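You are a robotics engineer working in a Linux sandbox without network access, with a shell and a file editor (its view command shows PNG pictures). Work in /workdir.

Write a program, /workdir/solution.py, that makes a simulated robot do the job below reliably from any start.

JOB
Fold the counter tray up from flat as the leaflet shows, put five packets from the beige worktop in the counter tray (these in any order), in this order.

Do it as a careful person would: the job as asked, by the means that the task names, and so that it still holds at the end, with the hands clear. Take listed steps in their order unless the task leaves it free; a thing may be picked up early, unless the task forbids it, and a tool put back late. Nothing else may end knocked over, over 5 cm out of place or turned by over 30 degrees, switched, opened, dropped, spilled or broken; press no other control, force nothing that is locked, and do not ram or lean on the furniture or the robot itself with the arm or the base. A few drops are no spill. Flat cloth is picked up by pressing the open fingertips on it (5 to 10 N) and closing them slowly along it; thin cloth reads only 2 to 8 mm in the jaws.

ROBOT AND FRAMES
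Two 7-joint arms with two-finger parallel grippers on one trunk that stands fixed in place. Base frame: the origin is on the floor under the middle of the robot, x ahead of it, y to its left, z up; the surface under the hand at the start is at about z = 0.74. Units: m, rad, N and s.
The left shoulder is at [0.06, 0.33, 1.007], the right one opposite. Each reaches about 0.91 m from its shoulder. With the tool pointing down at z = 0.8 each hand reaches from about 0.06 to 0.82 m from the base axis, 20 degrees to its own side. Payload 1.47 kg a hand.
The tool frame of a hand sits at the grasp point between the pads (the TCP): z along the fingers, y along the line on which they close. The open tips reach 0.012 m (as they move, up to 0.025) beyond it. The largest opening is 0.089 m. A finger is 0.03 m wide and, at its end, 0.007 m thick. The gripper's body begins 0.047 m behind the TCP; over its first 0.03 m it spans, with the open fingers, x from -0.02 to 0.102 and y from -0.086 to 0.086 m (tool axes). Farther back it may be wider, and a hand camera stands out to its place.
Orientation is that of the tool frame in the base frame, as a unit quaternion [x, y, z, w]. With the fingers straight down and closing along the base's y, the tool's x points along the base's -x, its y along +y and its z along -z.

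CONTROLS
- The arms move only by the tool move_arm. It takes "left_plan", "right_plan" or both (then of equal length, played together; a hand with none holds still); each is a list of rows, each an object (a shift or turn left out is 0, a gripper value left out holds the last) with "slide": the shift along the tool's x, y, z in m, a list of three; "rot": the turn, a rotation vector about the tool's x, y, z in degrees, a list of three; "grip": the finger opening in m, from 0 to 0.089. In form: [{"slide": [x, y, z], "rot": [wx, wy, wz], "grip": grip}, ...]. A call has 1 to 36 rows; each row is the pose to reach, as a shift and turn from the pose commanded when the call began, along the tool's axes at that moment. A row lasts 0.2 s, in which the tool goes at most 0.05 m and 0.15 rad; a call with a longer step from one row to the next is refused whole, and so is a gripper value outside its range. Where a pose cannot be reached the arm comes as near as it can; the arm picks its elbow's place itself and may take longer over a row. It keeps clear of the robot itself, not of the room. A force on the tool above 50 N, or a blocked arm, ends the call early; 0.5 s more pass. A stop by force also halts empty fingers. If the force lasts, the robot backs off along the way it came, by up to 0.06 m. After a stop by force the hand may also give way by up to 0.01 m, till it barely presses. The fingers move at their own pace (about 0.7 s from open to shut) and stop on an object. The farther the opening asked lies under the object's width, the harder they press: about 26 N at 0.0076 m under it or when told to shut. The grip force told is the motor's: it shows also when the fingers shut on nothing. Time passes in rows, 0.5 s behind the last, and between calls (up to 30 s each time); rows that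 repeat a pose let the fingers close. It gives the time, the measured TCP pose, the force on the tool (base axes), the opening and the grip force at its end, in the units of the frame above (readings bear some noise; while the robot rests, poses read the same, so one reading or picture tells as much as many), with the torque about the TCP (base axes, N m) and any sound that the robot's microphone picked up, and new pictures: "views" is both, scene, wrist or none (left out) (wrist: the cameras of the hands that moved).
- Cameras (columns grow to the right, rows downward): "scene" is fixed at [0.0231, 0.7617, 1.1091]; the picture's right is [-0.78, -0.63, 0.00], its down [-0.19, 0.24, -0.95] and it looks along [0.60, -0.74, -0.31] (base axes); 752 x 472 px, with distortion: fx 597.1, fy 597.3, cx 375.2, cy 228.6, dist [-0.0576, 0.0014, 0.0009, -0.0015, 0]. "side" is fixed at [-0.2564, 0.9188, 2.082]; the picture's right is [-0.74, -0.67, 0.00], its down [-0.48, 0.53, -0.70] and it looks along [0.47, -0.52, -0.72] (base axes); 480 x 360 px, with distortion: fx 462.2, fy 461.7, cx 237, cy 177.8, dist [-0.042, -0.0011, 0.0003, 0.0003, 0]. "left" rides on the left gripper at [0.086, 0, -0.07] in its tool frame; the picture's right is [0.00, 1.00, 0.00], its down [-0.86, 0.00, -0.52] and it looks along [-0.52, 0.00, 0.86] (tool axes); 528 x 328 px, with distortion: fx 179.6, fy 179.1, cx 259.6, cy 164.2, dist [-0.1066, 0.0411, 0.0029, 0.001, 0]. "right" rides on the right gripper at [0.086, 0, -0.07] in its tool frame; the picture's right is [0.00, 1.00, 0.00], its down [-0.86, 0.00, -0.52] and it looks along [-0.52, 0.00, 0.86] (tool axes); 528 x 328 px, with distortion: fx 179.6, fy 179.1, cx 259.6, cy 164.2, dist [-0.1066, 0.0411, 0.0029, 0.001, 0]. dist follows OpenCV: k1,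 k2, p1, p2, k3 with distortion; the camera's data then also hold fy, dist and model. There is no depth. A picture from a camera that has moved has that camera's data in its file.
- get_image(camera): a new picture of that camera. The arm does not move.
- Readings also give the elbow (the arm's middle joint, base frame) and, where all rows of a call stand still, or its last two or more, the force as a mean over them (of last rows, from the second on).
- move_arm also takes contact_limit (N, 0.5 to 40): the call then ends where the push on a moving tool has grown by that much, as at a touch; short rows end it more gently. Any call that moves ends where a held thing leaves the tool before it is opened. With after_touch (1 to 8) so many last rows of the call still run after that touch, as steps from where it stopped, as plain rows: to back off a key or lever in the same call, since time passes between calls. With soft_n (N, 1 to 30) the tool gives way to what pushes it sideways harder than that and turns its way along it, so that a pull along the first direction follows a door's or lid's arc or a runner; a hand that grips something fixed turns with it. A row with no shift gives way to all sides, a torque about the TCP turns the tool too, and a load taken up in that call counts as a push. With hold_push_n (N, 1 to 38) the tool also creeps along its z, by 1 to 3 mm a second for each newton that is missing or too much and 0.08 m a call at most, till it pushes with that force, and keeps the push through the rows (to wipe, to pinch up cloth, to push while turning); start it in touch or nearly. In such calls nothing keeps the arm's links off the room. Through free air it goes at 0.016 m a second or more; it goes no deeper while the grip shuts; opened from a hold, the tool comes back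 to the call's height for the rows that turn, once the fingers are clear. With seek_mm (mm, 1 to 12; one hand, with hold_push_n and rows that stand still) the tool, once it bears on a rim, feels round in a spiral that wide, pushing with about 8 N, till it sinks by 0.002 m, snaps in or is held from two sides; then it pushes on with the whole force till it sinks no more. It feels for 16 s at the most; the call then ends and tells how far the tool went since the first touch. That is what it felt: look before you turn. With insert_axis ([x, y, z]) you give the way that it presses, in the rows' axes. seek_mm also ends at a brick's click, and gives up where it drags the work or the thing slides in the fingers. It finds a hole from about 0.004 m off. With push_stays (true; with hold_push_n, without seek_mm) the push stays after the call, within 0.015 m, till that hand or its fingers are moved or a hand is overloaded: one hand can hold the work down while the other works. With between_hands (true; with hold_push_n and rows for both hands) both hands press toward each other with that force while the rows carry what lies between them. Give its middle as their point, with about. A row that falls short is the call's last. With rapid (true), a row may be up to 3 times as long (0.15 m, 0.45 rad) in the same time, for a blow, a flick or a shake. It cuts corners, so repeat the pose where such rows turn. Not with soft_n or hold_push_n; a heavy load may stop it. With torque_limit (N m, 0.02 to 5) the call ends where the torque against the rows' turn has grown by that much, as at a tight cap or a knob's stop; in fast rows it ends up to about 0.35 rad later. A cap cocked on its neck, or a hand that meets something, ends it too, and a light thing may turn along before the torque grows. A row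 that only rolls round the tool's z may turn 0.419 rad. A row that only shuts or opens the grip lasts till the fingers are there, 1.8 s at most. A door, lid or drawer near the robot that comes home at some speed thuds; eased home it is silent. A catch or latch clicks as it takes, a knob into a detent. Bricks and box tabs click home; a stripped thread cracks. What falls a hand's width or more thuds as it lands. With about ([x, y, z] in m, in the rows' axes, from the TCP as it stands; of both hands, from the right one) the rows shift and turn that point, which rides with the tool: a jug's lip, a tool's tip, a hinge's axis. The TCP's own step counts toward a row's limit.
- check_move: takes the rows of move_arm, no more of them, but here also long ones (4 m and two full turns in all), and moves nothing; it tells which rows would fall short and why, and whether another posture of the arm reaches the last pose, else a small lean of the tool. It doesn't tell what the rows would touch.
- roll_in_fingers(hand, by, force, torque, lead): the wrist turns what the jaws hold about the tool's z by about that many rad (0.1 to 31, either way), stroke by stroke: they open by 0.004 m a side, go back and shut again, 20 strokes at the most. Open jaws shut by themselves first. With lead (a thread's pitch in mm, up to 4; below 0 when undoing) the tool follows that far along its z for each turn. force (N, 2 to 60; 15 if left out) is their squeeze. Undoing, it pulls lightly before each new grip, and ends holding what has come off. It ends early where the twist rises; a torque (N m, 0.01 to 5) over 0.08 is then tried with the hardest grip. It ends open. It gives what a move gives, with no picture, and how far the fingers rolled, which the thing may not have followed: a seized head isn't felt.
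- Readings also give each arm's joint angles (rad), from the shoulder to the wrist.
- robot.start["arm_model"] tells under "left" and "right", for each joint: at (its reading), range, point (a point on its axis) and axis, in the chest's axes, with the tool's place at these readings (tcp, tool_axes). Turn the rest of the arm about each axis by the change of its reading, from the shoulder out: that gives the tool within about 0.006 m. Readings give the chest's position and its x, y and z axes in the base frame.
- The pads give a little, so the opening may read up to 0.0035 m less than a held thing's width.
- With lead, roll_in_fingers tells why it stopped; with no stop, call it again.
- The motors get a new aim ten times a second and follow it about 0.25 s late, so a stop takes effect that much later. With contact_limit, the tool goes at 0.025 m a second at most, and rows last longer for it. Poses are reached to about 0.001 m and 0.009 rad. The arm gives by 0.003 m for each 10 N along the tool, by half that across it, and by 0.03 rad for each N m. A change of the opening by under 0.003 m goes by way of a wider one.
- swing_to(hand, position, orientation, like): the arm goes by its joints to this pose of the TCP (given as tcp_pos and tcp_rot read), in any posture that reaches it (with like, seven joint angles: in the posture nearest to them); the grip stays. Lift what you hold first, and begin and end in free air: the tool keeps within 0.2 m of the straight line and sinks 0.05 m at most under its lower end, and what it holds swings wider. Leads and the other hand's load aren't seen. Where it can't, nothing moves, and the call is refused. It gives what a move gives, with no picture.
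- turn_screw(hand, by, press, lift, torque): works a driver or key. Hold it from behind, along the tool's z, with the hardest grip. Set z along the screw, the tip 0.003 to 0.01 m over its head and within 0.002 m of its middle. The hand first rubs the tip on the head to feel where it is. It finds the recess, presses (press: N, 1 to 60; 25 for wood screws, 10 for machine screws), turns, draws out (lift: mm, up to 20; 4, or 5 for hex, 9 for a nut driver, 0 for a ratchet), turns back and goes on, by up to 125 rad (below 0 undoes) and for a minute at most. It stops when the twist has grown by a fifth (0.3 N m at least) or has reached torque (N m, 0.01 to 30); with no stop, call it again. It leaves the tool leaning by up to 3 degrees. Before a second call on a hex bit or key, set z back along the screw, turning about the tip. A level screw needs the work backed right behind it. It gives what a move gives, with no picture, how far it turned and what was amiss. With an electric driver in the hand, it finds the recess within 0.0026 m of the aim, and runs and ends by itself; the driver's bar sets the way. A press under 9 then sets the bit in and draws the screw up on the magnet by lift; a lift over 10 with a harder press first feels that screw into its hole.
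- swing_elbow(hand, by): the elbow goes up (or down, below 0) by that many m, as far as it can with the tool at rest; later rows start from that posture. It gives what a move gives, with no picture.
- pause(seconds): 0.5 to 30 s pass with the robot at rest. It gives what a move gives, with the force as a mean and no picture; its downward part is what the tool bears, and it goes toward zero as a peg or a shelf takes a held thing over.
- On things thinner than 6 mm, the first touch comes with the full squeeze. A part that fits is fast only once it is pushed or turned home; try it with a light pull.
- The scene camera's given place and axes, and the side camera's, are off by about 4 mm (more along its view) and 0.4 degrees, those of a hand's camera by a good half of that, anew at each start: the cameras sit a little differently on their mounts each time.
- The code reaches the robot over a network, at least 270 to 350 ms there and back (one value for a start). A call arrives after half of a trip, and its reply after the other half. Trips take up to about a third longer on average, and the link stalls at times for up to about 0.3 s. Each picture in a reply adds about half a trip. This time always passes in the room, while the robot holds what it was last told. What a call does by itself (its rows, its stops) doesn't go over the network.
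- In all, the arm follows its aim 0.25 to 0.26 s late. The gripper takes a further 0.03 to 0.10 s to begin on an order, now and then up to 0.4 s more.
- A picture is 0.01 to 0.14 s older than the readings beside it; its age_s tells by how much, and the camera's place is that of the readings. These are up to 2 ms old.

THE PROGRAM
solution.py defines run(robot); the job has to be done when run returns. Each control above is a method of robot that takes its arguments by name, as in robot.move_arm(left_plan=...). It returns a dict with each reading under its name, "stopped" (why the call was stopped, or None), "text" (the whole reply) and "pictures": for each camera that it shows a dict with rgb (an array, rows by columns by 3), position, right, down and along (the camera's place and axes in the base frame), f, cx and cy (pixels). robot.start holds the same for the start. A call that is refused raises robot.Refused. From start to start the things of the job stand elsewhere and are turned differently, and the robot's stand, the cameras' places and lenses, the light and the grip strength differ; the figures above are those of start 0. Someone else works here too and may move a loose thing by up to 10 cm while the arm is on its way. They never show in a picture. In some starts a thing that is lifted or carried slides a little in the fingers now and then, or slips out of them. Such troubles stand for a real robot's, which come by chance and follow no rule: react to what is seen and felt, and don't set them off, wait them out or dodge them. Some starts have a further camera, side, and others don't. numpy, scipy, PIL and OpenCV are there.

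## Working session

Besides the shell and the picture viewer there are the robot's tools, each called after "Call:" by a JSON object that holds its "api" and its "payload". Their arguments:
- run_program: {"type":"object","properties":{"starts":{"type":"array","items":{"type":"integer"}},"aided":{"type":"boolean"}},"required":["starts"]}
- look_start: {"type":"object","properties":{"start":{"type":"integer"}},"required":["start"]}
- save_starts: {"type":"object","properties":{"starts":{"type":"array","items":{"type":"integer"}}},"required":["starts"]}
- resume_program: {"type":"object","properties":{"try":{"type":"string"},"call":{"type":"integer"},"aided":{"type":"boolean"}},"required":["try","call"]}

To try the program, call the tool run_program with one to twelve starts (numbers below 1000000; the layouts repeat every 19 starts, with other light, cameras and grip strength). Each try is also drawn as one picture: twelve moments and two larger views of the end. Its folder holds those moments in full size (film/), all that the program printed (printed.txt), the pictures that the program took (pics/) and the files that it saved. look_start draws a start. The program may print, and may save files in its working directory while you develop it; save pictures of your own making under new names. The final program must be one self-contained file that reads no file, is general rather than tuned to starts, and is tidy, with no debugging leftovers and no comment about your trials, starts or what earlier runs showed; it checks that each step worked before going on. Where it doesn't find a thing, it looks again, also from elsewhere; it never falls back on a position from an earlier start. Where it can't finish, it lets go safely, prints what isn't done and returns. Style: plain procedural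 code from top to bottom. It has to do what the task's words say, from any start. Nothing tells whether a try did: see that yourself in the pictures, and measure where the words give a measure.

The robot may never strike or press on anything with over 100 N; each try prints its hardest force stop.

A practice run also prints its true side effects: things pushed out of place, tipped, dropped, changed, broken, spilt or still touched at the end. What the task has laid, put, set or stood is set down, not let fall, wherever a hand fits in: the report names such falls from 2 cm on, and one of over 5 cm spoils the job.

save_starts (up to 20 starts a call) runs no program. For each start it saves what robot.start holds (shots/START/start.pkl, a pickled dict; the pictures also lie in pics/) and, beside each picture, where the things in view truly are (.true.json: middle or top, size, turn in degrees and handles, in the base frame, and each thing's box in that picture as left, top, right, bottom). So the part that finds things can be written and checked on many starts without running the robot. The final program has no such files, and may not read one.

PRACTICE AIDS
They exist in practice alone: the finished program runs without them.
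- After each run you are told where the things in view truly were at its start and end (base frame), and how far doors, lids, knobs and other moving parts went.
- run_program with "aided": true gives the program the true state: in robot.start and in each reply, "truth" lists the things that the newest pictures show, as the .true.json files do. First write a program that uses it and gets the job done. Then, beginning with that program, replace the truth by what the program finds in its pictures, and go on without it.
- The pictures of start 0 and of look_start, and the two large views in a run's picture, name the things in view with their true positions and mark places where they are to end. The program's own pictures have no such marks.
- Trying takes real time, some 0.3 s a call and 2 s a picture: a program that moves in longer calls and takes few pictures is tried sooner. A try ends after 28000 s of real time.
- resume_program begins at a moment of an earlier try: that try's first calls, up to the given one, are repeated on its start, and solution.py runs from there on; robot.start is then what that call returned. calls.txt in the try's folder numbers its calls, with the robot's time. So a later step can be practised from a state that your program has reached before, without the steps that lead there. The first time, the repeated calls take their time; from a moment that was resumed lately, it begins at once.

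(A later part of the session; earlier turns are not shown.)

```bash
cd /workdir && cat src/1_head.py src/2_vision.py
```

```text
"""Fold the counter tray up from flat and put the five packets in it.

A place is (x, y, yaw) on the worktop. The tray's u runs along its length to the robot's left,
its v across it, away from the robot. A pose is (position, rotation matrix, finger opening).
"""
import contextlib
import re

import cv2
import numpy as np
from scipy import ndimage
from scipy.spatial.transform import Rotation

HANDS = ("left", "right")
SIDE = {"left": 1, "right": -1}
OTHER = {"left": "right", "right": "left"}
UP = np.array([0.0, 0.0, 1.0])
CORNERS = (1, 1), (1, -1), (-1, -1), (-1, 1)

# The arms: the left shoulder, the wrist's distance behind the TCP and its reach (m), each joint's give
# (rad for each N m), the stiffness along the tool (N/m) and the TCP's height over the worktop on its travels (m).
SHOULDER, WRIST, REACH = np.array([0.06, 0.33, 1.007]), 0.247, 0.705
JOINT_GIVE = np.array([0.75, 1.75, 1.3, 0.75, 4.4, 4.4, 7.0]) / 1000
STIFFNESS, PAD_GIVE = 7000, 0.00013
CRUISE = 0.125

# The tray's blank (m), measured from its middle and from crease to crease.
CARD = 0.003
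HALF_LENGTH, HALF_WIDTH = 0.153, 0.0765
WALL, EAR_HINGE, EAR = 0.0525, 0.150, 0.070
FLAP = "outer", "top", "inner"
OUTER, TOP, INNER = 0.0532, 0.007, 0.0496
FLAP_EDGE = HALF_LENGTH + OUTER + TOP + INNER
PACKET_COUNT = 5
PACKET_LENGTH, PACKET_WIDTH, PACKET_HEIGHT = 0.076, 0.044, 0.040
PACKET_BOX = ((PACKET_LENGTH / 2, PACKET_WIDTH / 2),)

state = {}


class Failed(Exception):
    """A step did not work, even when it was tried again."""


# ---------------------------------------------------------------- geometry

def unit(v):
    return np.asarray(v, float) / np.linalg.norm(v)


def turn(axis, degrees):
    return Rotation.from_rotvec(unit(axis) * np.radians(degrees)).as_matrix()


def heading_2d(degrees):
    return np.array([np.cos(np.radians(degrees)), np.sin(np.radians(degrees))])


def axes(place):
    """The middle of a place on the worktop, and its u and v."""
    c, s = np.cos(place[2]), np.sin(place[2])
    return np.array([place[0], place[1], state["table"]]), np.array([-s, c, 0.0]), np.array([c, s, 0.0])


def in_base(places, points):
    """Points given as (u, v, height) at a place, or at each of many places, in the base frame."""
    x, y, yaw = np.moveaxis(np.asarray(places)[..., None], -2, 0)
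    u, v, height = np.asarray(points, float).T
    c, s = np.cos(yaw), np.sin(yaw)
    return np.stack(np.broadcast_arrays(x - s * u + c * v, y + c * u + s * v, state["table"] + height), axis=-1)


def clearance(place, points, boxes):
    """How far points lie outside boxes that are given as half sizes (u, v) round a place; below 0 inside."""
    c, u, v = axes(place)
    along, across = np.abs((points - c) @ u), np.abs((points - c) @ v)
    return np.min([np.maximum(along - a, across - b) for a, b in boxes], axis=0)


def place_grid(middle, reach, step):
    lines = [m + np.arange(-round(r / s), round(r / s) + 1) * s for m, r, s in zip(middle, reach, step)]
    return np.stack(np.meshgrid(*lines, indexing="ij"), axis=-1).reshape(-1, 3)


def flap_line(outer, top, inner):
    """The creases and the edge of an end flap as (u, height), with its creases at these angles."""
    steps = [[HALF_LENGTH, CARD / 2], OUTER * heading_2d(outer), TOP * heading_2d(outer + top),
             INNER * heading_2d(outer + top + inner)]
    return np.cumsum(steps, axis=0)


def wall_points(side, angle, points):
    """Points (u, up the wall, off its inner face) of the long wall on that side of v, as (u, v, height)."""
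    c, s = heading_2d(angle)
    u, up, off = np.asarray(points, float).T
    return np.column_stack([u, side * (HALF_WIDTH + up * c - off * s), CARD / 2 + up * s + off * c])


def ear_points(side, end, wall, angle, points):
    """Points (from the ear's crease, up the wall) of an ear, as (u, v, height)."""
    c, s = heading_2d(angle)
    return wall_points(side, wall, [(end * (EAR_HINGE + r * c), up, r * s) for r, up in points])


def tray_panels(folds):
    """The tray's panels as lists of corners (u, v, height)."""
    panels = [np.array([(a * HALF_LENGTH, b * HALF_WIDTH, CARD / 2) for a, b in CORNERS])]
    ear = [(0, 0.003), (EAR - 0.005, 0.004), (EAR, 0.010), (EAR, 0.032), (0.046, 0.0475), (0, 0.0495)]
    for side in (1, -1):
        wall = folds["wall", side]
        panels.append(wall_points(side, wall, [(EAR_HINGE, 0, 0), (EAR_HINGE, WALL, 0), (-EAR_HINGE, WALL, 0), (-EAR_HINGE, 0, 0)]))
        panels += [ear_points(side, end, wall, folds["ear", side, end], ear) for end in (1, -1)]
    for end in (1, -1):
        line = flap_line(*[folds[crease, end] for crease in FLAP])
        for i, (near, far) in enumerate(((HALF_WIDTH, HALF_WIDTH), (0.072, 0.072), (0.072, 0.070))):
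            corners = ((i, near), (i + 1, far), (i + 1, -far), (i, -near))
            panels.append(np.array([(end * line[k, 0], v, line[k, 1]) for k, v in corners]))
    return panels


def packet_hull():
    """Points (u, v, height) on a packet that lies along u: a round body with a flat seal at each end."""
    ring = [heading_2d(a) for a in range(0, 360, 30)]
    ring = [np.sign(d) * np.abs(d) ** 0.75 for d in ring]
    body = [(end * 0.021, d[0] * PACKET_WIDTH / 2, (1 + d[1]) * PACKET_HEIGHT / 2) for end in (1, -1) for d in ring]
    seals = [(end * PACKET_LENGTH / 2, side * PACKET_WIDTH / 2, PACKET_HEIGHT / 2) for end in (1, -1) for side in (1, -1)]
    return np.array(body + seals)


# ---------------------------------------------------------------- seeing

def camera_of(view, mount=None):
    """The place and axes of a picture's camera, with the error of its mount taken out."""
    mount = state["mount"][view["name"]] if mount is None else mount
    return view["position"] + mount[:3] @ view["axes"], Rotation.from_rotvec(mount[3:]).as_matrix() @ view["axes"]


def project(view, points, mount=None):
    position, camera_axes = camera_of(view, mount)
    p = (np.asarray(points) - position) @ camera_axes.T
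    return p[..., :2] / np.maximum(p[..., 2:], 0.005) * view["focus"] + view["centre"]


def sample(image, pixels):
    """Values of an image at these pixels; 0 outside it."""
    flat = np.clip(pixels, -10, 2000).astype(np.float32).reshape(-1, pixels.shape[-2], 2)
    parts = [cv2.remap(image, flat[i:i + 30000], None, cv2.INTER_LINEAR) for i in range(0, len(flat), 30000)]
    return np.concatenate(parts).reshape(pixels.shape[:-1])


def worktop_grid(step, x=(0.2, 1.0), y=(-0.75, 0.75)):
    X, Y = np.meshgrid(np.arange(x[0], x[1], step), np.arange(y[0], y[1], step), indexing="ij")
    return np.stack([X, Y, np.full_like(X, state["table"])], axis=-1)


def make_view(name, picture):
    """A picture without its distortion, and how much each pixel is bare worktop, coloured or yellow."""
    focus = np.array([picture["f"], picture.get("fy", picture["f"])])
    centre = np.array([picture["cx"], picture["cy"]])
    K = np.array([[focus[0], 0, centre[0]], [0, focus[1], centre[1]], [0, 0, 1]])
    rgb = cv2.undistort(np.ascontiguousarray(picture["rgb"]), K, np.array(picture.get("dist", np.zeros(5)), float))
    rgb = cv2.GaussianBlur(rgb.astype(np.float32), (0, 0), 0.6)
    if name in HANDS:
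        rgb[int(centre[1] + 0.62 * focus[1]):] = 0
    view = dict(name=name, focus=focus, centre=centre, position=np.array(picture["position"], float),
                axes=np.array([picture["right"], picture["down"], picture["along"]], float), bright=rgb[..., 1])
    logs = np.log(rgb + 4)
    a, b = logs[..., 0] - logs[..., 1], logs[..., 1] - logs[..., 2]
    if name not in state["beige"]:
        pixels = project(view, worktop_grid(0.01, (0.42, 0.75), (-0.45, 0.45)))
        A, B, G = (sample(m, pixels) for m in (a, b, rgb[..., 1]))
        pale = (G > 70) & (np.abs(A - 0.1) < 0.15) & (np.abs(B - 0.22) < 0.17)
        if pale.sum() > 100:
            state["beige"][name] = np.median(A[pale]), np.median(B[pale])
    a0, b0 = state["beige"].get(name, (0.1, 0.2))
    a, b, lit = a - a0, b - b0, rgb[..., 0] > 35
    view["wrapper"] = np.maximum(np.clip((0.65 - a) / 0.2, 0, 1), (a > 0.97) & (rgb[..., 0] > 0.5 * np.percentile(rgb[..., 0], 90))).astype(np.float32)
    view["colour"] = (np.clip(np.maximum(a / 0.78, b / 1.25), 0, 1) * lit).astype(np.float32)
    view["yellow"] = (np.clip(np.maximum(b / 0.9, (a - 0.95) / 0.3 * (b > 0.05)), 0, 1) * lit).astype(np.float32)
    view["ground"] = ((np.abs(a - 0.03) < 0.13) & (b > -0.085) & (b < 0.25) & (rgb[..., 1] > 45)).astype(np.float32)
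    return view


def outlines(view, parts):
    """For each convex part, its points and the order of those that bound it in the picture."""
    eye = camera_of(view)[0]
    found = []
    for points in parts:
        if len(points) < 10:
            normal = unit(np.cross(points[1] - points[0], points[2] - points[1]))
            shift = normal * np.sign(normal @ (eye - points[0])) * CARD / 2
        else:
            shift = np.zeros(3)
        pixels = np.clip(project(view, points + shift), -5000, 5000)
        found.append((shift, pixels, cv2.convexHull(pixels.astype(np.float32), returnPoints=False).ravel()))
    return found


def silhouette(view, parts):
    mask = np.zeros(view["ground"].shape, np.uint8)
    for _, pixels, order in outlines(view, parts):
        cv2.fillConvexPoly(mask, np.round(pixels[order] * 8).astype(np.int32), 1, shift=3)
    return mask.astype(np.float32)


def edge_matches(view, parts, reach, hidden):
    """Points on the silhouette of the parts, each with the nearest place where colour meets bare worktop."""
    rows, first = [], 0
    for points, (shift, pixels, order) in zip(parts, outlines(view, parts)):
        for i, j in zip(order, np.roll(order, -1)):
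            along = pixels[j] - pixels[i]
            count = int(min(np.linalg.norm(along) / 3, 100))
            if count:
                normal = unit([along[1], -along[0]])
                rows += [(first + i, first + j, (k + 0.5) / count, *normal, *shift) for k in range(count)]
        first += len(points)
    rows = np.array(rows).reshape(-1, 8)
    ends, share, normal, shift = rows[:, :2].astype(int), rows[:, 2:3], rows[:, 3:5], rows[:, 5:]
    points = np.vstack(parts)
    at = project(view, points[ends[:, 0]] * (1 - share) + points[ends[:, 1]] * share + shift)
    if not len(at):
        return None
    offsets = np.arange(-reach, reach + 0.1, 0.5)
    line = at[:, None] + normal[:, None] * offsets[:, None]
    colour = sample(view["colour"], line)
    edge = (colour[:, :-1] >= 0.36) & (colour[:, 1:] < 0.36)
    edge &= sample(view["ground"], line + 3 * normal[:, None])[:, :-1] > 0.5
    edge &= sample(view["colour"], line - 2 * normal[:, None])[:, :-1] > 0.5
    k = np.argmin(np.where(edge, np.abs(offsets[:-1]), 99), axis=1)
    n = np.arange(len(k))
    offset = offsets[k] + 0.5 * (colour[n, k] - 0.36) / np.maximum(colour[n, k] - colour[n, k + 1], 1e-3)
    mask, (near, outside, inside) = silhouette(view, parts), (at + np.multiply.outer((2.5, 5, -5), normal))[:, None]
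    seen = sample(np.maximum(mask, hidden), near)[0] < 0.3
    keep = seen & edge.any(axis=1)
    wrong = np.maximum(sample(view["colour"] * (1 - mask) * (1 - hidden), outside), sample(view["ground"] * mask, inside))[0] > 0.5
    return dict(ends=ends[keep], share=share[keep], normal=normal[keep], shift=shift[keep],
                goal=(at + normal * offset[:, None])[keep], wrong=(seen & wrong & ~keep).sum())


def fit_outline(views, shape, guess, spread, others=(), reaches=(8, 5, 3, 3), mounts=False):
    """Refine the numbers of a shape, and on request the cameras' mounts, till its outline lies on the pictures' edges.

    Gives the numbers, their standard errors and the share of the outline in plain sight that lies on an edge.
    """
    names = sorted({view["name"] for view in views}) if mounts else []
    size = len(guess)
    prior = np.concatenate([guess] + [np.zeros(6) for _ in names])
    spread = np.concatenate([spread] + [[0.0025] * 3 + [0.004] * 3 for _ in names])
    values = np.concatenate([guess] + [state["mount"][name] for name in names])
    hidden = [cv2.dilate(silhouette(view, others), np.ones((5, 5))) for view in views]
    for reach in reaches:
        matches = [(view, edge_matches(view, shape(values[:size]), reach, mask)) for view, mask in zip(views, hidden)]
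        matches = [(view, m) for view, m in matches if m is not None]
        if sum(len(m["goal"]) for _, m in matches) < 8:
            return values[:size], spread[:size], 0.0

        def misfit(x):
            points = np.vstack(shape(x[:size]))
            errors = []
            for view, m in matches:
                mount = x[size + 6 * names.index(view["name"]):][:6] if mounts else None
                p = points[m["ends"][:, 0]] * (1 - m["share"]) + points[m["ends"][:, 1]] * m["share"] + m["shift"]
                errors.append(((project(view, p, mount) - m["goal"]) * m["normal"]).sum(axis=1))
            return np.concatenate(errors)

        error = misfit(values)
        slope = np.column_stack([(misfit(values + 1e-3 * d) - error) / 1e-3 for d in np.diag(spread)])
        step = np.zeros(len(values))
        for _ in range(5):
            weight = 0.25 / (1 + ((error + slope @ step) / (reach / 4)) ** 2)
            normal = slope.T @ (slope * weight[:, None]) + np.eye(len(values))
            step = -np.linalg.solve(normal, slope.T @ (weight * error) + (values - prior) / spread)
        values = values + step * spread
        for i, name in enumerate(names):
            state["mount"][name] = values[size + 6 * i:size + 6 * i + 6]
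    share = len(error) / (len(error) + sum(m["wrong"] for _, m in matches))
    return values[:size], (np.sqrt(np.diag(np.linalg.inv(normal))) * spread)[:size], share


def score_places(views, maps, places, inside, around):
    """How well each place shows colour at the points inside and bare worktop at the points around."""
    points = np.vstack([inside, around])
    signs = np.r_[np.full(len(inside), 1 / len(inside)), np.full(len(around), -1 / len(around))]
    scores = np.zeros(len(places))
    for i in range(0, len(places), 4000):
        world = in_base(places[i:i + 4000], points)
        for view, image in zip(views, maps):
            scores[i:i + 4000] += sample(image, project(view, world)) @ signs
    return scores / len(views)


def tray_parts(place, folds):
    return [in_base(place, panel) for panel in tray_panels(folds)]


def packet_parts(places):
    return [in_base(place, packet_hull()) for place in places]


def search_tray(views, middle, reach):
    """The best place for the tray, as it is folded now, within that reach of a middle."""
    panels = tray_panels(state["folds"])
    inside = np.vstack([0.85 * p + 0.15 * p.mean(axis=0) for p in panels] + [0.5 * panels[0]])
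    plan = np.zeros((80, 140), np.uint8)
    for panel in panels:
        cv2.fillConvexPoly(plan, np.round(panel[:, :2] / 0.005 + (70, 40)).astype(np.int32), 1)
    rim = cv2.findContours(cv2.dilate(plan, np.ones((9, 9))), cv2.RETR_EXTERNAL, cv2.CHAIN_APPROX_NONE)[0][0][::6, 0]
    around = np.column_stack([(rim - (70, 40)) * 0.005, np.zeros(len(rim))])
    maps = [cv2.GaussianBlur(view["colour"] * (1 - view["yellow"]) - view["ground"], (0, 0), 2) for view in views]
    for step in ((0.02, 0.02, 0.1), (0.005, 0.005, 0.025)):
        places = place_grid(middle, reach, step)
        middle, reach = places[np.argmax(score_places(views, maps, places, inside, around))], step
    return middle


def scan_folds(views, place, free):
    """Try all angles for the creases named in free, and keep those whose silhouette fits plainly better."""
    folds, maps = state["folds"], [view["colour"] * (1 - view["yellow"]) - view["ground"] for view in views]

    def score(change):
        parts = tray_parts(place, {**folds, **change})
        seen = sum((silhouette(view, parts) * image).sum() for view, image in zip(views, maps))
        return seen - 3 * sum(abs(angle - folds[name]) for name, angle in change.items())

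    for name in free:
        if name[0] in ("wall", "ear"):
            changes = [{name: angle} for angle in range(-20 * (name[0] == "ear"), 111, 5)]
        else:
            changes = [{("outer", name[1]): outer, ("top", name[1]): curl, ("inner", name[1]): curl}
                       for outer in range(0, 91, 10) for curl in range(0, 91, 10) if name[0] == "outer"]
        folds.update(max([{}] + changes, key=score))


def fit_tray(views, place, free=(), mounts=False):
    """The tray's place and the angles of the creases named in free; None if the pictures don't bear them out."""
    def shape(x):
        return tray_parts(x[:3], {**state["folds"], **dict(zip(free, x[3:]))})

    guess = np.r_[place, [state["folds"][name] for name in free]]
    spread = np.r_[0.02, 0.02, 0.1, [15.0] * len(free)]
    held = [position + 1.2 * (packet_hull() - UP * PACKET_HEIGHT / 4) @ rotation.T for position, rotation, _ in map(measured, state["taken"])]
    x, error, share = fit_outline(views, shape, guess, spread, packet_parts(state["packets"]) + held, (12, 8, 5, 3, 3), mounts)
    if share < 0.85 or max(error[:2]) > 0.003 or error[2] > 0.012:
        return None
    return x[:3], dict(zip(free, x[3:]))


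def search_packets(views, spots, most, screens=()):
    """Places of the packets at these spots, the plainest first. Screens are parts that may hide them."""
    inside = np.array([(u, v, 0.02) for u in (-0.03, -0.015, 0, 0.015, 0.03) for v in (-0.015, 0, 0.015)] + [(0, 0, 0.035)])
    around = np.array([(u, v, 0.02) for u in (-0.03, 0, 0.03) for v in (-0.032, 0.032)] + [(u, v, 0.02) for u in (-0.048, 0.048) for v in (-0.012, 0.012)])
    maps, yellow = [], []
    for view in views:
        free = 1 - cv2.dilate(silhouette(view, screens), np.ones((3, 3)))
        maps.append(cv2.GaussianBlur((np.maximum(view["yellow"], 0.5 * view["colour"]) - view["ground"]) * free, (0, 0), 1))
        yellow.append(sample(cv2.GaussianBlur(view["yellow"], (0, 0), 3) * (maps[-1] > 0), project(view, in_base(spots, [(0, 0, 0.02)])))[:, 0])
    places = (spots[np.max(yellow, axis=0) > 0.15, None] + np.arange(-6, 6)[:, None] * (0, 0, np.pi / 12)).reshape(-1, 3)
    scores = np.array([score_places([view], [image], places, inside, around) for view, image in zip(views, maps)])
    scores = scores.max(axis=0) + np.minimum(scores.min(axis=0), 0) + 0.3 * scores.mean(axis=0)
    found = []
    while len(found) < most and len(places) and scores.max() > 1.0:
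        found.append(places[np.argmax(scores)])
        _, u, v = axes(found[-1])
        offset = places[:, :2] - found[-1][:2]
        scores[(offset @ u[:2] / 0.062) ** 2 + (offset @ v[:2] / 0.038) ** 2 < 1] = 0
    for i, place in enumerate(found):
        others = list(screens) + packet_parts(found[:i] + found[i + 1:])
        found[i] = fit_outline(views, lambda x: packet_parts([x]), place, (0.01, 0.01, 0.3), others, (5, 4, 3))[0]
    return found


def find_packets(views, middle, reach, most):
    """Places of the packets on the worktop within that reach of a middle."""
    spots = place_grid((*middle, 0), (*reach, 0), (0.008, 0.008, 1))
    return search_packets(views, spots, most, tray_parts(state["tray"], state["folds"]))


def find_inside(views):
    """Places of the packets in the tray, where its red floor is the ground that they stand out from."""
    rim = in_base(state["tray"], [(a * (HALF_LENGTH - 0.008), b * (HALF_WIDTH - 0.004), WALL) for a, b in CORNERS])
    inner = []
    for view in views:
        opening = silhouette(view, [rim]) * (view["bright"] > 0)
        wrapper = cv2.morphologyEx(view["wrapper"] * opening, cv2.MORPH_CLOSE, np.ones((5, 5)))
        inner.append({**view, "position": view["position"] - UP * CARD, "colour": wrapper, "yellow": wrapper, "ground": opening - wrapper})
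    spots = place_grid((0, 0, 0), (HALF_LENGTH - 0.02, HALF_WIDTH - 0.015, 0), (0.006, 0.006, 1))
    return search_packets(inner, in_base(state["tray"], spots) * (1, 1, 0), PACKET_COUNT)
```

```bash
cd /workdir && cat src/3_motion.py src/4_survey.py
```

```text
# ---------------------------------------------------------------- moving

def measured(hand):
    reply = state["reply"]
    rotation = Rotation.from_quat(reply[hand + "_tcp_rot"]).as_matrix()
    return np.array(reply[hand + "_tcp_pos"]), rotation, reply[hand + "_finger_gap"]


def force_on(hand):
    return np.array(state["reply"][hand + "_contact_force"])


def tip_length(opening):
    """How far the fingertips reach beyond the TCP."""
    return np.sqrt(0.0549 ** 2 - (opening / 2 - 0.0093) ** 2) - 0.0297


def pointing_down(camera):
    """The tool with its fingers straight down and its camera on that side."""
    x = unit([camera[0], camera[1], 0])
    return np.column_stack([x, np.cross(-UP, x), -UP])


def leaning(way, degrees):
    """The turn that tips the wrist that way."""
    return turn(np.cross(UP, way), degrees)


def tips_at(point, rotation, opening=0.0):
    """The pose with that point midway between the fingertips."""
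    return point - rotation[:, 2] * tip_length(opening), rotation, opening


def pad_at(point, rotation, opening, way):
    """The pose in which the pad of the finger that is farther that way ends at the point."""
    return tips_at(point - rotation[:, 1] * np.sign(rotation[:, 1] @ way) * opening / 2, rotation, opening)


def raised(pose, height):
    return pose[0] + UP * height, pose[1], pose[2]


def opened(pose, opening):
    return pose[0], pose[1], opening


def stretch(hand, pose):
    """How far the wrist is from the shoulder."""
    return np.linalg.norm(pose[0] - WRIST * pose[1][:, 2] - SHOULDER * (1, SIDE[hand], 1), axis=-1)


def within_reach(hand, pose):
    """The pose, drawn toward the shoulder as far as the arm needs."""
    home = unit((SHOULDER * (1, SIDE[hand], 1) - pose[0]) * (1, 1, 0))
    return pose[0] + home * 1.1 * max(stretch(hand, pose) - REACH + 0.02, 0), pose[1], pose[2]


def jacobian(hand):
    model = state["robot"].start["arm_model"][hand]
    rotation, shift, points, joint_axes = np.eye(3), np.zeros(3), [], []
    for point, axis, at, now in zip(model["point"], model["axis"], model["at"], state["reply"][hand + "_joint angles"]):
        points.append(rotation @ point + shift)
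        joint_axes.append(unit(rotation @ axis))
        joint = Rotation.from_rotvec(joint_axes[-1] * (now - at)).as_matrix()
        rotation, shift = joint @ rotation, joint @ (shift - points[-1]) + points[-1]
    return np.vstack([np.cross(joint_axes, rotation @ model["tcp"] + shift - points).T, np.transpose(joint_axes)])


def braced(hand, pose, force, at=None, torque=np.zeros(3)):
    """The pose to ask for so that the yielding arm stands at pose while the force acts on it at that point."""
    J = jacobian(hand)
    torque = torque if at is None else np.cross(at - pose[0], force)
    give = J @ (JOINT_GIVE * (J.T @ np.r_[force, torque]))
    return pose[0] - give[:3], Rotation.from_rotvec(-give[3:]).as_matrix() @ pose[1], pose[2]


def angle_between(a, b):
    return Rotation.from_matrix(a[1].T @ b[1]).magnitude()


def between(a, b, share):
    rotation = Rotation.from_rotvec(Rotation.from_matrix(a[1].T @ b[1]).as_rotvec() * share).as_matrix()
    return a[0] + share * (b[0] - a[0]), a[1] @ rotation, a[2] + share * (b[2] - a[2])


def short_rows(goals, step):
    """The way from the hands' aims through the goals, cut into rows that the arms accept."""
    rows = []
    for a, b in zip([state["aim"]] + goals, goals):
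        count = max(max(np.linalg.norm(b[hand][0] - a[hand][0]) / step, angle_between(a[hand], b[hand]) / 0.14) for hand in b)
        count = max(int(np.ceil(count - 1e-6)), 1)
        rows += [{hand: between(a[hand], b[hand], (i + 1) / count) for hand in b} for i in range(count)]
    return rows


def plan_for(hand, rows):
    position, rotation, opening = state["aim"][hand]
    plan = []
    for goal in (row[hand] for row in rows):
        plan.append({"slide": (rotation.T @ (goal[0] - position)).tolist(),
                     "rot": Rotation.from_matrix(rotation.T @ goal[1]).as_rotvec(degrees=True).tolist()})
        if abs(goal[2] - opening) > 1e-6:
            plan[-1]["grip"] = opening = float(np.clip(goal[2], 0, 0.089))
    return plan


def take_reply(reply):
    state["reply"] = reply
    state["clicks"] += str(reply.get("heard")).count("click")


def move(ways, step=0.04, **options):
    """Take each hand through its list of poses, both in step. False if a touch or the loss of a load broke in."""
    count = max(len(way) for way in ways.values())
    rows = [{hand: way[min(i, len(way) - 1)] for hand, way in ways.items()} for i in range(count)]
    kept, short = True, False
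    while rows:
        rows = short_rows(rows, step)
        done = min(len(rows), 36)
        plans = {hand + "_plan": plan_for(hand, rows[:done]) for hand in ways}
        try:
            take_reply(state["robot"].move_arm(views="none", **plans, **options))
        except state["robot"].Refused as refusal:
            raise Failed(f"a move was refused ({refusal})")
        stopped = state["reply"]["stopped"]
        if stopped:
            done = int((re.findall(r"row (\d+)", stopped) + [done])[0])
        misses = []
        for hand in ways:
            asked = rows[done - 1][hand]
            felt = braced(hand, measured(hand), force_on(hand), torque=state["reply"][hand + "_torque"])
            misses.append(max(np.linalg.norm(felt[0] - asked[0]), angle_between(felt, asked) / 10))
            astray = misses[-1] > 0.003 and np.linalg.norm(force_on(hand)) < 2.5
            state["aim"][hand] = opened(felt, asked[2]) if stopped or astray or "hold_push_n" in options else asked
        if stopped and "as much as was asked" in stopped:
            return False
        if stopped and "left the tool" not in stopped:
            raise Failed(stopped)
        again, short = short, done == len(rows) and max(misses) > 0.01 and "out of reach" in state["reply"]["text"]
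        if short and again:
            raise Failed("a pose was out of reach")
        kept = kept and not stopped
        rows = rows[done:] or (rows[-1:] if stopped or short else [])
    return kept


def wait(seconds):
    for _ in range(int(np.ceil(seconds / 30))):
        take_reply(state["robot"].pause(seconds=min(seconds, 30)))


def heading_of(hand, rotation):
    """Where the camera stands: 0 is away from the robot, 90 toward the other hand. The wrist turns from -140 to 220."""
    return (140 - SIDE[hand] * np.degrees(np.arctan2(rotation[1, 0], rotation[0, 0]))) % 360 - 140


def wound_heading(hand):
    """The hand's heading now, with the whole turns that its last joint tells of."""
    heading = heading_of(hand, measured(hand)[1])
    return heading - 360 * round((heading + np.degrees(state["reply"][hand + "_joint angles"][6])) / 360)


def travel(goals, height=CRUISE):
    """Take the hands up, over everything on the worktop and down to their goals."""
    ways = {}
    for hand, goal in goals.items():
        now = opened(measured(hand), state["aim"][hand][2])
        a, b = (raised(pose, max(state["table"] + height - pose[0][2], 0)) for pose in (now, goal))
        if np.linalg.norm((goal[0] - now[0])[:2]) < 0.02 and angle_between(now, goal) < 0.2:
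            a = b = now
        spin = SIDE[hand] * (wound_heading(hand) - heading_of(hand, goal[1]))
        rest = Rotation.from_matrix(goal[1] @ (turn(UP, spin) @ now[1]).T).as_rotvec()
        shares = np.linspace(0, 1, 4) if a is not now or abs(spin) > 90 else []
        ways[hand] = [now] * 2 * int(np.linalg.norm(force_on(hand)) > 4)
        ways[hand] += [(a[0] + t * (b[0] - a[0]), Rotation.from_rotvec(rest * t).as_matrix() @ turn(UP, spin * t) @ now[1],
                        now[2] + t * (goal[2] - now[2])) for t in shares] + [goal]
    kept = move(ways)
    if any(np.linalg.norm(state["aim"][hand][0] - goal[0]) > 1e-6 for hand, goal in goals.items()):
        kept = move({hand: [goal] for hand, goal in goals.items()}) and kept
    return kept


def lower(goals):
    """Take the hands down slowly to goals where they should meet nothing."""
    if not move({hand: [goal] for hand, goal in goals.items()}, 0.01, contact_limit=6):
        raise Failed("something was in the hand's way")


def feel_down(poses):
    """Lower the hands to poses in which they should just touch. Gives how much higher each one does."""
    heights, found = dict.fromkeys(poses, 0.003), {}
    while len(found) < len(poses):
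        move({hand: [raised(pose, found.get(hand, heights[hand]))] for hand, pose in poses.items()}, 0.01)
        for hand in set(poses) - set(found):
            if force_on(hand)[2] > 2.5:
                found[hand] = heights[hand] + force_on(hand)[2] / STIFFNESS
            elif heights[hand] < -0.008:
                raise Failed("the fingers felt nothing under them")
            heights[hand] -= 0.0015
    return found

# ---------------------------------------------------------------- finding the things

MAP_STEP = 0.005
WORKTOP = (0.58, 0), (0.34, 0.68)
STANDS = (0, 0.23, 0.2), (0.08, 0.34, 0.2), (0.06, 0.2, 0.28)
# Boxes round the tray's middle as half sizes (u, v): what the flat blank covers, and what the folding hands need.
BLANK = (FLAP_EDGE + 0.004, HALF_WIDTH), (EAR_HINGE + EAR, HALF_WIDTH + WALL)
FLANKS = ((0.305, 0.02),)
WORKSPACE = (0.325, 0.028), (0.275, 0.085), (0.24, 0.155), (0.05, 0.2)


def look(hands=HANDS):
    return [make_view(hand, state["robot"].get_image(camera=hand)["pictures"][hand]) for hand in hands]


def look_around(ahead, apart, height):
    """Pictures of the worktop to all sides, from two points that are that far ahead of the tray and to its sides."""
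    x, y = np.clip(state["tray"][0] - 0.03, 0.42, 0.52) + ahead, np.clip(state["tray"][1], -0.1, 0.1)
    views = []
    for camera in (150, 75, 0, -90):
        travel({hand: (np.array([x, y + side * apart, state["table"] + height]), pointing_down(heading_2d(-side * camera)), PAD_OPENING)
                for hand, side in SIDE.items()})
        views += look()
    return views


def map_worktop(views):
    """Note how far each spot of the worktop is from its edge, and from what stands at its back."""
    grid = worktop_grid(MAP_STEP)
    bare = np.max([sample(view["ground"], project(view, grid)) for view in views], axis=0) > 0.5
    labels = ndimage.label(ndimage.binary_opening(bare, iterations=2))[0]
    covered = clearance(state["tray"], grid, BLANK) < 0.01
    bare = np.isin(labels, labels[ndimage.binary_dilation(covered, iterations=2)]) & (labels > 0)
    top = np.zeros(bare.shape, np.uint8)
    cv2.fillConvexPoly(top, cv2.convexHull(np.argwhere(bare)[:, ::-1].astype(np.int32)), 1)
    for packet in state["packets"]:
        covered |= clearance(packet, grid, PACKET_BOX) < 0.025
    free = ndimage.binary_fill_holes(ndimage.binary_closing(bare | covered)) & (top > 0)
    state["to_edge"] = ndimage.distance_transform_edt(top) * MAP_STEP
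    state["to_back"] = ndimage.distance_transform_edt(free | (grid[..., 0] < state["tray"][0] + 0.05)) * MAP_STEP


def room(name, points):
    cells = (points[..., :2] - worktop_grid(MAP_STEP)[0, 0, :2]) / MAP_STEP
    return ndimage.map_coordinates(state[name], np.moveaxis(cells, -1, 0), order=1)


def survey():
    """Find the flat tray, the errors of the cameras' mounts, the packets and the free worktop."""
    first = [make_view(hand, state["robot"].start["pictures"][hand]) for hand in HANDS]
    state["tray"] = search_tray(first, (0.58, 0, 0), (0.2, 0.3, 1.5))
    for i, stand in enumerate(STANDS):
        views = look_around(*stand)
        state["tray"] = search_tray(views, state["tray"], (0.14 + 0.08 * i, 0.14 + 0.08 * i, 0.5 + 0.5 * i))
        state["packets"] = find_packets(views, *WORKTOP, PACKET_COUNT)
        found = fit_tray(views, state["tray"], mounts=True)
        if found:
            state["tray"] = found[0]
            state["packets"] = find_packets(views, *WORKTOP, PACKET_COUNT)
            if len(state["packets"]) == PACKET_COUNT or stand == STANDS[-1]:
                return map_worktop(views)
    raise Failed("the flat tray was not found")


def lookout(hand, height=0.17, along=0.17, across=0.0):
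    """A pose over the hand's end of the tray from which its camera sees all of it."""
    c, u, v = axes(state["tray"])
    point = c + (u * along + v * across) * SIDE[hand] + UP * height
    return within_reach(hand, (point, pointing_down(u * SIDE[hand]), PAD_OPENING))


def look_inside():
    """Find the packets in the tray from right above it."""
    c, u, v = axes(state["tray"])
    travel({hand: within_reach(hand, (c + u * side * 0.125 - v * 0.04 + UP * 0.14, pointing_down(v), PAD_OPENING))
            for hand, side in SIDE.items()})
    state["inside"] = find_inside(look())


def locate_tray(free=()):
    """Find the tray anew, with the angles of its raised walls and of the creases named in free."""
    free = sorted({*free, *[("wall", side) for side in (1, -1) if state["folds"]["wall", side] > 5]}, reverse=True)
    believed = state["folds"]
    for i, height in enumerate((0.17, 0.22, 0.27)):
        travel({hand: lookout(hand, height, across=np.copysign(0.06, state["tray"][2]) * (-1) ** i) for hand in HANDS})
        views = look()
        state["folds"] = dict(believed)
        place = search_tray(views, state["tray"], (0.14 + 0.04 * i, 0.14 + 0.04 * i, 0.6 + 0.4 * i))
        for _ in range(2):
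            place, *_ = fit_outline(views, lambda x: tray_parts(x, state["folds"]), place, (0.02, 0.02, 0.1), packet_parts(state["packets"]))
            scan_folds(views, place, free)
        found = fit_tray(views, place, free)
        if found:
            state["tray"] = found[0]
            state["folds"].update(found[1])
            return
    state["folds"] = believed
    raise Failed("the tray was not found")


def confirm_tray(hands):
    """Look once more just before a touch, and follow a small shift of the tray."""
    found = fit_tray(look(hands), state["tray"])
    if not found or np.abs((found[0] - state["tray"]) * (1, 1, 0.15)).max() > 0.015:
        raise Failed("the tray was not where it had been seen")
    state["tray"] = found[0]


def is_locked(end):
    return state["tabs"][end] >= 2


def take_stock():
    """Find the tray, the angles of its creases and every packet anew."""
    locate_tray([name for name in state["folds"] if name[0] == "wall" or not is_locked(name[-1])])
    if is_locked(1) and is_locked(-1):
        look_inside()
    missing = PACKET_COUNT - len(state["inside"])
    state["packets"] = []
    for stand in STANDS:
        if len(state["packets"]) < missing:
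            found = find_packets(look_around(*stand), *WORKTOP, missing)
            state["packets"] += [a for a in found if all(np.linalg.norm((a - b)[:2]) > 0.03 for b in state["packets"])]
    del state["packets"][missing:]
```

```bash
cd /workdir && cat src/5_fold.py
```

```text
# ---------------------------------------------------------------- folding

PAD_OPENING, NARROW, HOLD, SPRUNG = 0.056, 0.03, 13, 55.0
# A pry, stage by stage: the panel's angle, the hand's added lean (degrees) and the squeeze (N).
WALL_PRY = ((0, -2, 22), (4, -5, 27), (8, -9, 31), (14, -14, 34), (22, -20, 37), (28, -20, 37), (35, -16, 33), (42, -10, 27), (48, -4, 22))
END_PRY = ((0, 0, 14), (5, -2, 16), (10, -4, 17), (15, -4, 17), (25, -4, 15), (35, -4, 13), (45, -4, 11))
# The bend of a long wall: its angle, the pad's overlap (m), the lean, the opening and the push on the pad (out, up).
BEND = np.array([(15, 0.011, 0, PAD_OPENING, 26, 4), (30, 0.012, -5, PAD_OPENING, 22, 4), (45, 0.014, -10, PAD_OPENING, 16, 5),
                 (65, 0.016, -10, PAD_OPENING, 12, 5), (100, 0.014, -10, NARROW, 11, 6), (130, 0.011, 14, NARROW, 10, 8),
                 (148, 0.011, 14, NARROW, 7, 11)])
# The roll of an end flap: the outer wall's angle, the inner wall's angle to it and the hand's lean (degrees).
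ROLL = ((0, 14, 12), (2, 24, 20), (10, 28, 22), (20, 30, 25), (30, 33, 25), (40, 36, 25), (50, 39, 25),
        (60, 43, 25), (70, 48, 25), (80, 54, 25), (88, 60, 26), (90, 70, 27))
# The tuck after it: the inner pad's gap to the end wall and its height, the outer pad's gap (m) and the lean (degrees).
TUCK = ((0.033, 0.071, 0.006, 25), (0.034, 0.06, 0.003, 20), (0.034, 0.048, 0.003, 10), (0.034, 0.04, 0.004, 0),
        (0.032, 0.026, 0.003, 0), (0.03, 0.008, 0, 0))


def pad_pose(hand, out, camera, at, lean, push=(0, 0), side=0, opening=PAD_OPENING, finger=1):
    """The pose with the outer finger's pad (or the inner one's: finger -1) ending at (out, up) from the tray's middle.

    The wrist leans outward by lean and toward the camera by side; the card pushes on the pad with (out, up) newtons.
    """
    point = axes(state["tray"])[0] + out * at[0] + UP * at[1]
    rotation = leaning(out, lean) @ leaning(camera, side) @ pointing_down(camera)
    return braced(hand, pad_at(point, rotation, opening, out * finger), out * push[0] + UP * push[1], point)


def on_panel(edge, angle, lean, overlap, push=0):
    """Where a pad ends that bears on a panel with its edge at (out, up), and the force on it."""
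    along = heading_2d(max(angle, 90 - lean))
    normal = np.array([along[1], -along[0]])
    at = edge - along * overlap + normal * CARD / 2
    return (at[0], max(at[1], 0.001 + 0.007 * np.sin(np.radians(lean)))), lean, normal * push


def hold_tray(hand):
    """Press the floor down with the shut fingertips, at the hand's own end."""
    c, u, _ = axes(state["tray"])
    point = c + u * SIDE[hand] * 0.1 + UP * CARD
    pose = tips_at(point, pointing_down(u * SIDE[hand]))
    travel({hand: raised(pose, 0.075)})
    confirm_tray([OTHER[hand]])
    lower({hand: raised(pose, 0.008)})
    move({hand: [raised(pose, 0.002), pose, braced(hand, pose, UP * HOLD * 0.6, point)]}, 0.005)
    for _ in range(4):
        if abs(HOLD - force_on(hand)[2]) > 1.5:
            move({hand: [braced(hand, state["aim"][hand], UP * (HOLD - force_on(hand)[2]), point)]})
    if force_on(hand)[2] < HOLD / 2:
        raise Failed("the holding hand did not reach the tray's floor")
    confirm_tray([OTHER[hand]])


def flap_angles(hand):
    return [state["folds"][crease, SIDE[hand]] for crease in FLAP]


def is_rolled(hand):
    return sum(flap_angles(hand)[1:]) > 85


def at_walls(hand):
    """The way out over the hand's long wall, the side for its camera, how far out the card ends, its lean and opening."""
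    _, u, v = axes(state["tray"])
    side = 1 if hand == state["back"] else -1
    cos, sin = heading_2d(min(state["folds"]["wall", side], 90))
    fingers = (18, NARROW) if state["folds"]["wall", side] > 70 else (4.5, PAD_OPENING)
    return v * side, u * SIDE[hand], HALF_WIDTH + (WALL + 0.001) * cos * (fingers[1] > NARROW) + CARD / 2 * sin, *fingers


def at_ends(hand):
    """The same for the hand's end."""
    _, u, v = axes(state["tray"])
    edge = flap_line(*flap_angles(hand))[:, 0].max()
    return u * SIDE[hand], v, edge + (CARD if is_rolled(hand) else -0.0005), 4.5, PAD_OPENING


def flank(at, side):
    """Set a pad down on the worktop just outside each of two opposite edges of the card.

    Gives a function for a hand's pose with its pad that far out and up from the edge, under that push and leaning more.
    """
    heights = dict.fromkeys(HANDS, 0.015 * np.sin(np.radians(max(-side, 0))))

    def pose(hand, out=0, up=0, push=(0, 0), more=0, wider=0):
        way, camera, edge, lean, opening = at(hand)
        return pad_pose(hand, way, camera, (edge + out - push[0] * PAD_GIVE, up + heights[hand]), lean + more, push, side, opening + wider)

    travel({hand: pose(hand, 0.008, 0.09) for hand in HANDS})
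    confirm_tray(HANDS)
    lower({hand: pose(hand, 0.008, 0.007) for hand in HANDS})
    for hand, height in feel_down({hand: pose(hand, 0.008) for hand in HANDS}).items():
        heights[hand] += height
    return pose


def pry(hand, at, side, stages):
    """Squeeze the card between two pads and raise one, so that the flat panel there bends up. False if the pad lost it."""
    def play(part, step, wider=0):
        move({hand: [pose(hand, *(WALL * heading_2d(angle) - (WALL, 0)), (squeeze, 0.1 * angle if angle else 4), lean, wider) for angle, lean, squeeze in part],
              OTHER[hand]: [pose(OTHER[hand], push=(squeeze, 10)) for _, _, squeeze in part]}, step)

    pose = flank(at, side)
    move({either: [pose(either, 0.008, 0, (0, 3)), pose(either, 0, 0, (2, 3))] for either in HANDS}, 0.004)
    play(stages[:1], 0.004)
    play(stages[1:] + stages[-1:] * 3, 0.04, 0.004)
    lifted = force_on(hand) @ at(hand)[0] > 3
    angle, lean, _ = stages[-1]
    play([(0.75 * angle, 0.6 * lean, 6), (0.5 * angle, 0.3 * lean, 0)], 0.04, 0.008)
    move({either: [pose(either, 0.005, 0.014, wider=0.012), pose(either, 0.009, 0.07, wider=0.024)] for either in HANDS})
    return lifted


def bend_wall(hand, side):
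    """One pad stops the card at its opposite edge. The other bends a long wall well past upright, as card springs back."""
    def sweep(angles, efforts, step, gap=0.0):
        ways = {hand: [], OTHER[hand]: []}
        for angle, effort in zip(angles, efforts):
            overlap, lean, opening, *push = (np.interp(angle, BEND[:, 0], column) for column in BEND.T[1:])
            at = on_panel((HALF_WIDTH + gap, CARD / 2) + WALL * heading_2d(angle), angle, lean, overlap)[0]
            ways[hand].append(pad_pose(hand, *at_walls(hand)[:2], at, lean, effort * np.array(push), 6, opening))
            ways[OTHER[hand]].append(pose(OTHER[hand], push=(min(effort, 1) * push[0], 5)))
        move(ways, step)

    start, top = state["folds"]["wall", side], BEND[-1, 0]
    pose = flank(at_walls, 6)
    sweep([start], [0], 0.008, 0.008)
    angles = np.linspace(start, top, 14)
    sweep(angles, np.minimum((angles - start) / 25, 1), 0.007)
    for effort in np.linspace(1.2, 2.4, 7):
        if np.linalg.norm(force_on(hand)) < 18:
            sweep([top], [effort], 0.04)
    wait(30)
    sweep(np.linspace(top, 78, 7)[1:], (0.4, 0.2, 0, 0, 0, 0), 0.04)
    move({hand: [raised(state["aim"][hand], 0.06)] * 2,
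          OTHER[hand]: [pose(OTHER[hand], 0.005, 0.014, wider=0.012), pose(OTHER[hand], 0.009, 0.07, wider=0.024)]})
    state["folds"].update({("wall", side): 90.0, ("ear", side, 1): -15.0, ("ear", side, -1): -15.0})
    locate_tray([("ear", side, 1), ("ear", side, -1)])


def fold_walls():
    """Pry each long wall off the worktop and bend it up. The far one is bent again if it has given way."""
    for side in (1, -1, 1):
        hand = state["back"] if side == 1 else OTHER[state["back"]]
        for _ in range(4):
            if state["folds"]["wall", side] < 25:
                pry(hand, at_walls, 6, WALL_PRY)
                locate_tray([("wall", side)])
        for _ in range(2):
            if 20 < state["folds"]["wall", side] < 83:
                bend_wall(hand, side)
        if state["folds"]["wall", side] < 78:
            raise Failed("a long wall did not stay up")


def fold_ears(hand):
    """One hand holds the floor down. The other's shut fingers sweep both ears of its end in, past square."""
    hold_tray(OTHER[hand])
    c, u, v = axes(state["tray"])
    ears, top = [("ear", side, SIDE[hand]) for side in (1, -1)], 152
    for side in (1, -1):
        end, out = u * SIDE[hand], v * side
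        crease = c + end * EAR_HINGE + out * (HALF_WIDTH + 0.03 * heading_2d(state["folds"]["wall", side])[0])

        def on_ear(angle, push=0.0, gap=0.0):
            cos, sin = heading_2d(angle)
            normal = end * sin + out * cos
            point = crease + (end * cos - out * sin) * 0.04 + UP * 0.018
            point = point + normal * (0.015 * abs(sin) + 0.009 * abs(cos) + CARD / 2 + gap)
            return braced(hand, tips_at(point, pointing_down(end)), normal * push, point)

        start = state["folds"]["ear", side, SIDE[hand]] - 10
        travel({hand: raised(on_ear(start, gap=0.012), 0.06)})
        lower({hand: on_ear(start, gap=0.012)})
        move({hand: [on_ear(angle, 2) for angle in np.linspace(start, top, 13)]})
        wait(5)
        move({hand: [on_ear(angle) for angle in np.linspace(top, 72, 6)] + [raised(on_ear(72), 0.085)]})
        state["folds"]["ear", side, SIDE[hand]] = 86.0
    locate_tray(ears)
    if min(state["folds"][ear] for ear in ears) < 45:
        raise Failed("an ear did not stay in")


def end_pose(hand, at, lean=0, push=(0, 0), **fingers):
    return pad_pose(hand, *at_ends(hand)[:2], at, lean, push, **fingers)


def roll_end(hand):
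    """Raise the hand's end flap and roll it over the ears. The inner finger takes it over from the outer one."""
    def on_flap(outer, inner, lean, **fingers):
        outer, inner = max(outer, flap_angles(hand)[0]), max(inner, sum(flap_angles(hand)[1:]))
        return end_pose(hand, *on_panel(flap_line(outer, inner / 2, inner / 2)[3], outer + inner, lean, 0.012, 5), **fingers)

    outside, height = at_ends(hand)[2] + 0.009, max(flap_line(*flap_angles(hand))[3, 1] - 0.012, 0.002)
    travel({hand: end_pose(hand, (outside, height + 0.06), 8)})
    lower({hand: end_pose(hand, (outside, height + 0.004), 8)})
    move({hand: [end_pose(hand, (outside, height), 8)]}, 0.004)
    move({hand: [on_flap(*stage) for stage in ROLL]}, 0.006)
    move({hand: [on_flap(*ROLL[-1], opening=opening) for opening in np.linspace(0.05, 0, 10)]})
    move({hand: [on_flap(*ROLL[-1][:2], 15, opening=opening, finger=-1) for opening in np.linspace(0.004, 0.058, 10)]})
    move({hand: [astride(hand, *stage) for stage in TUCK[:3]]}, 0.004)


def astride(hand, gap, height, spare=0.0, lean=0):
    """The pose with a finger on each side of the end wall: the inner one that gap from it, the outer one that spare."""
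    opening = (gap + 0.01 + spare) / np.cos(np.radians(lean))
    return end_pose(hand, (HALF_LENGTH - 0.0085 - gap, height), lean, opening=opening, finger=-1)


def lock_end(hand):
    """Pinch the end wall shut, draw its inner half down till the tabs stand in their slots, and press them home."""
    move({hand: [astride(hand, *stage) for stage in TUCK[3:]]}, 0.004)
    move({OTHER[hand]: [raised(opened(measured(OTHER[hand]), 0), height) for height in (0.005, 0.08)]})
    low, high = astride(hand, 0, 0.006), astride(hand, 0, 0.015)
    move({hand: [astride(hand, gap, 0.006) for gap in np.linspace(0.024, 0, 5)] + [opened(low, 0)] * 2}, 0.004)
    for _ in range(5):
        if measured(hand)[2] > 4 * CARD:
            wait(2)
    move({hand: [opened(low, 0.018)] * 2 + [opened(high, 0.018)] + [opened(high, 0.004)] * 2}, 0.005)
    drawn = opened(raised(high, -0.008), 0.004)
    move({hand: [braced(hand, drawn, UP * 15)] * 4}, 0.002)
    for _ in range(3):
        if force_on(hand)[2] < 15:
            move({hand: [braced(hand, state["aim"][hand], UP * 10)] * 2}, 0.002)
    move({hand: [drawn, opened(drawn, 0.03), opened(drawn, 0.03), raised(opened(drawn, 0.03), 0.08)]})
    c, u, v = axes(state["tray"])
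    top = tips_at(c + u * SIDE[hand] * (HALF_LENGTH - 0.006) + UP * 0.056, pointing_down(v))
    move({hand: [raised(top, 0.03)] * 4 + [raised(top, 0.008)]})
    with contextlib.suppress(Failed):
        move({hand: [top, braced(hand, top, UP * 20)]}, 0.003)
        move({hand: [state["aim"][hand]] * 12}, hold_push_n=26)
    move({hand: [top, raised(top, 0.03)]}, 0.01)


def gather_end(hand):
    """Take a rolled flap that has sprung open between the wide open fingers."""
    travel({hand: astride(hand, 0.034, 0.085, 0.044)})
    lower({hand: astride(hand, 0.034, 0.036, 0.044)})
    move({hand: [astride(hand, 0.05, 0.036, 0.008), astride(hand, 0.05, 0.036, 0.002)]}, 0.004)


def fold_end(hand):
    """One hand holds the floor down. The other rolls its end over and locks it: each of the two tabs has to click."""
    end, clicks = SIDE[hand], state["clicks"]
    if sum(flap_angles(hand)) < 8:
        if not pry(hand, at_ends, 0, END_PRY):
            raise Failed("an end flap stayed flat")
        state["folds"]["inner", end] = 12.0
        locate_tray()
    if not is_locked(end):
        hold_tray(OTHER[hand])
        try:
            if is_rolled(hand):
                gather_end(hand)
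            else:
                roll_end(hand)
            lock_end(hand)
        except Failed:
            move({hand: [opened(measured(hand), 0.089)] * 2})
            raise
        finally:
            state["tabs"][end] += state["clicks"] - clicks
            state["folds"].update({(crease, end): 90.0 if is_locked(end) else SPRUNG for crease in FLAP})
    if not is_locked(end):
        raise Failed("the tabs did not click")
    state["folds"].update({("ear", side, end): 90.0 for side in (1, -1)})
    locate_tray()
```

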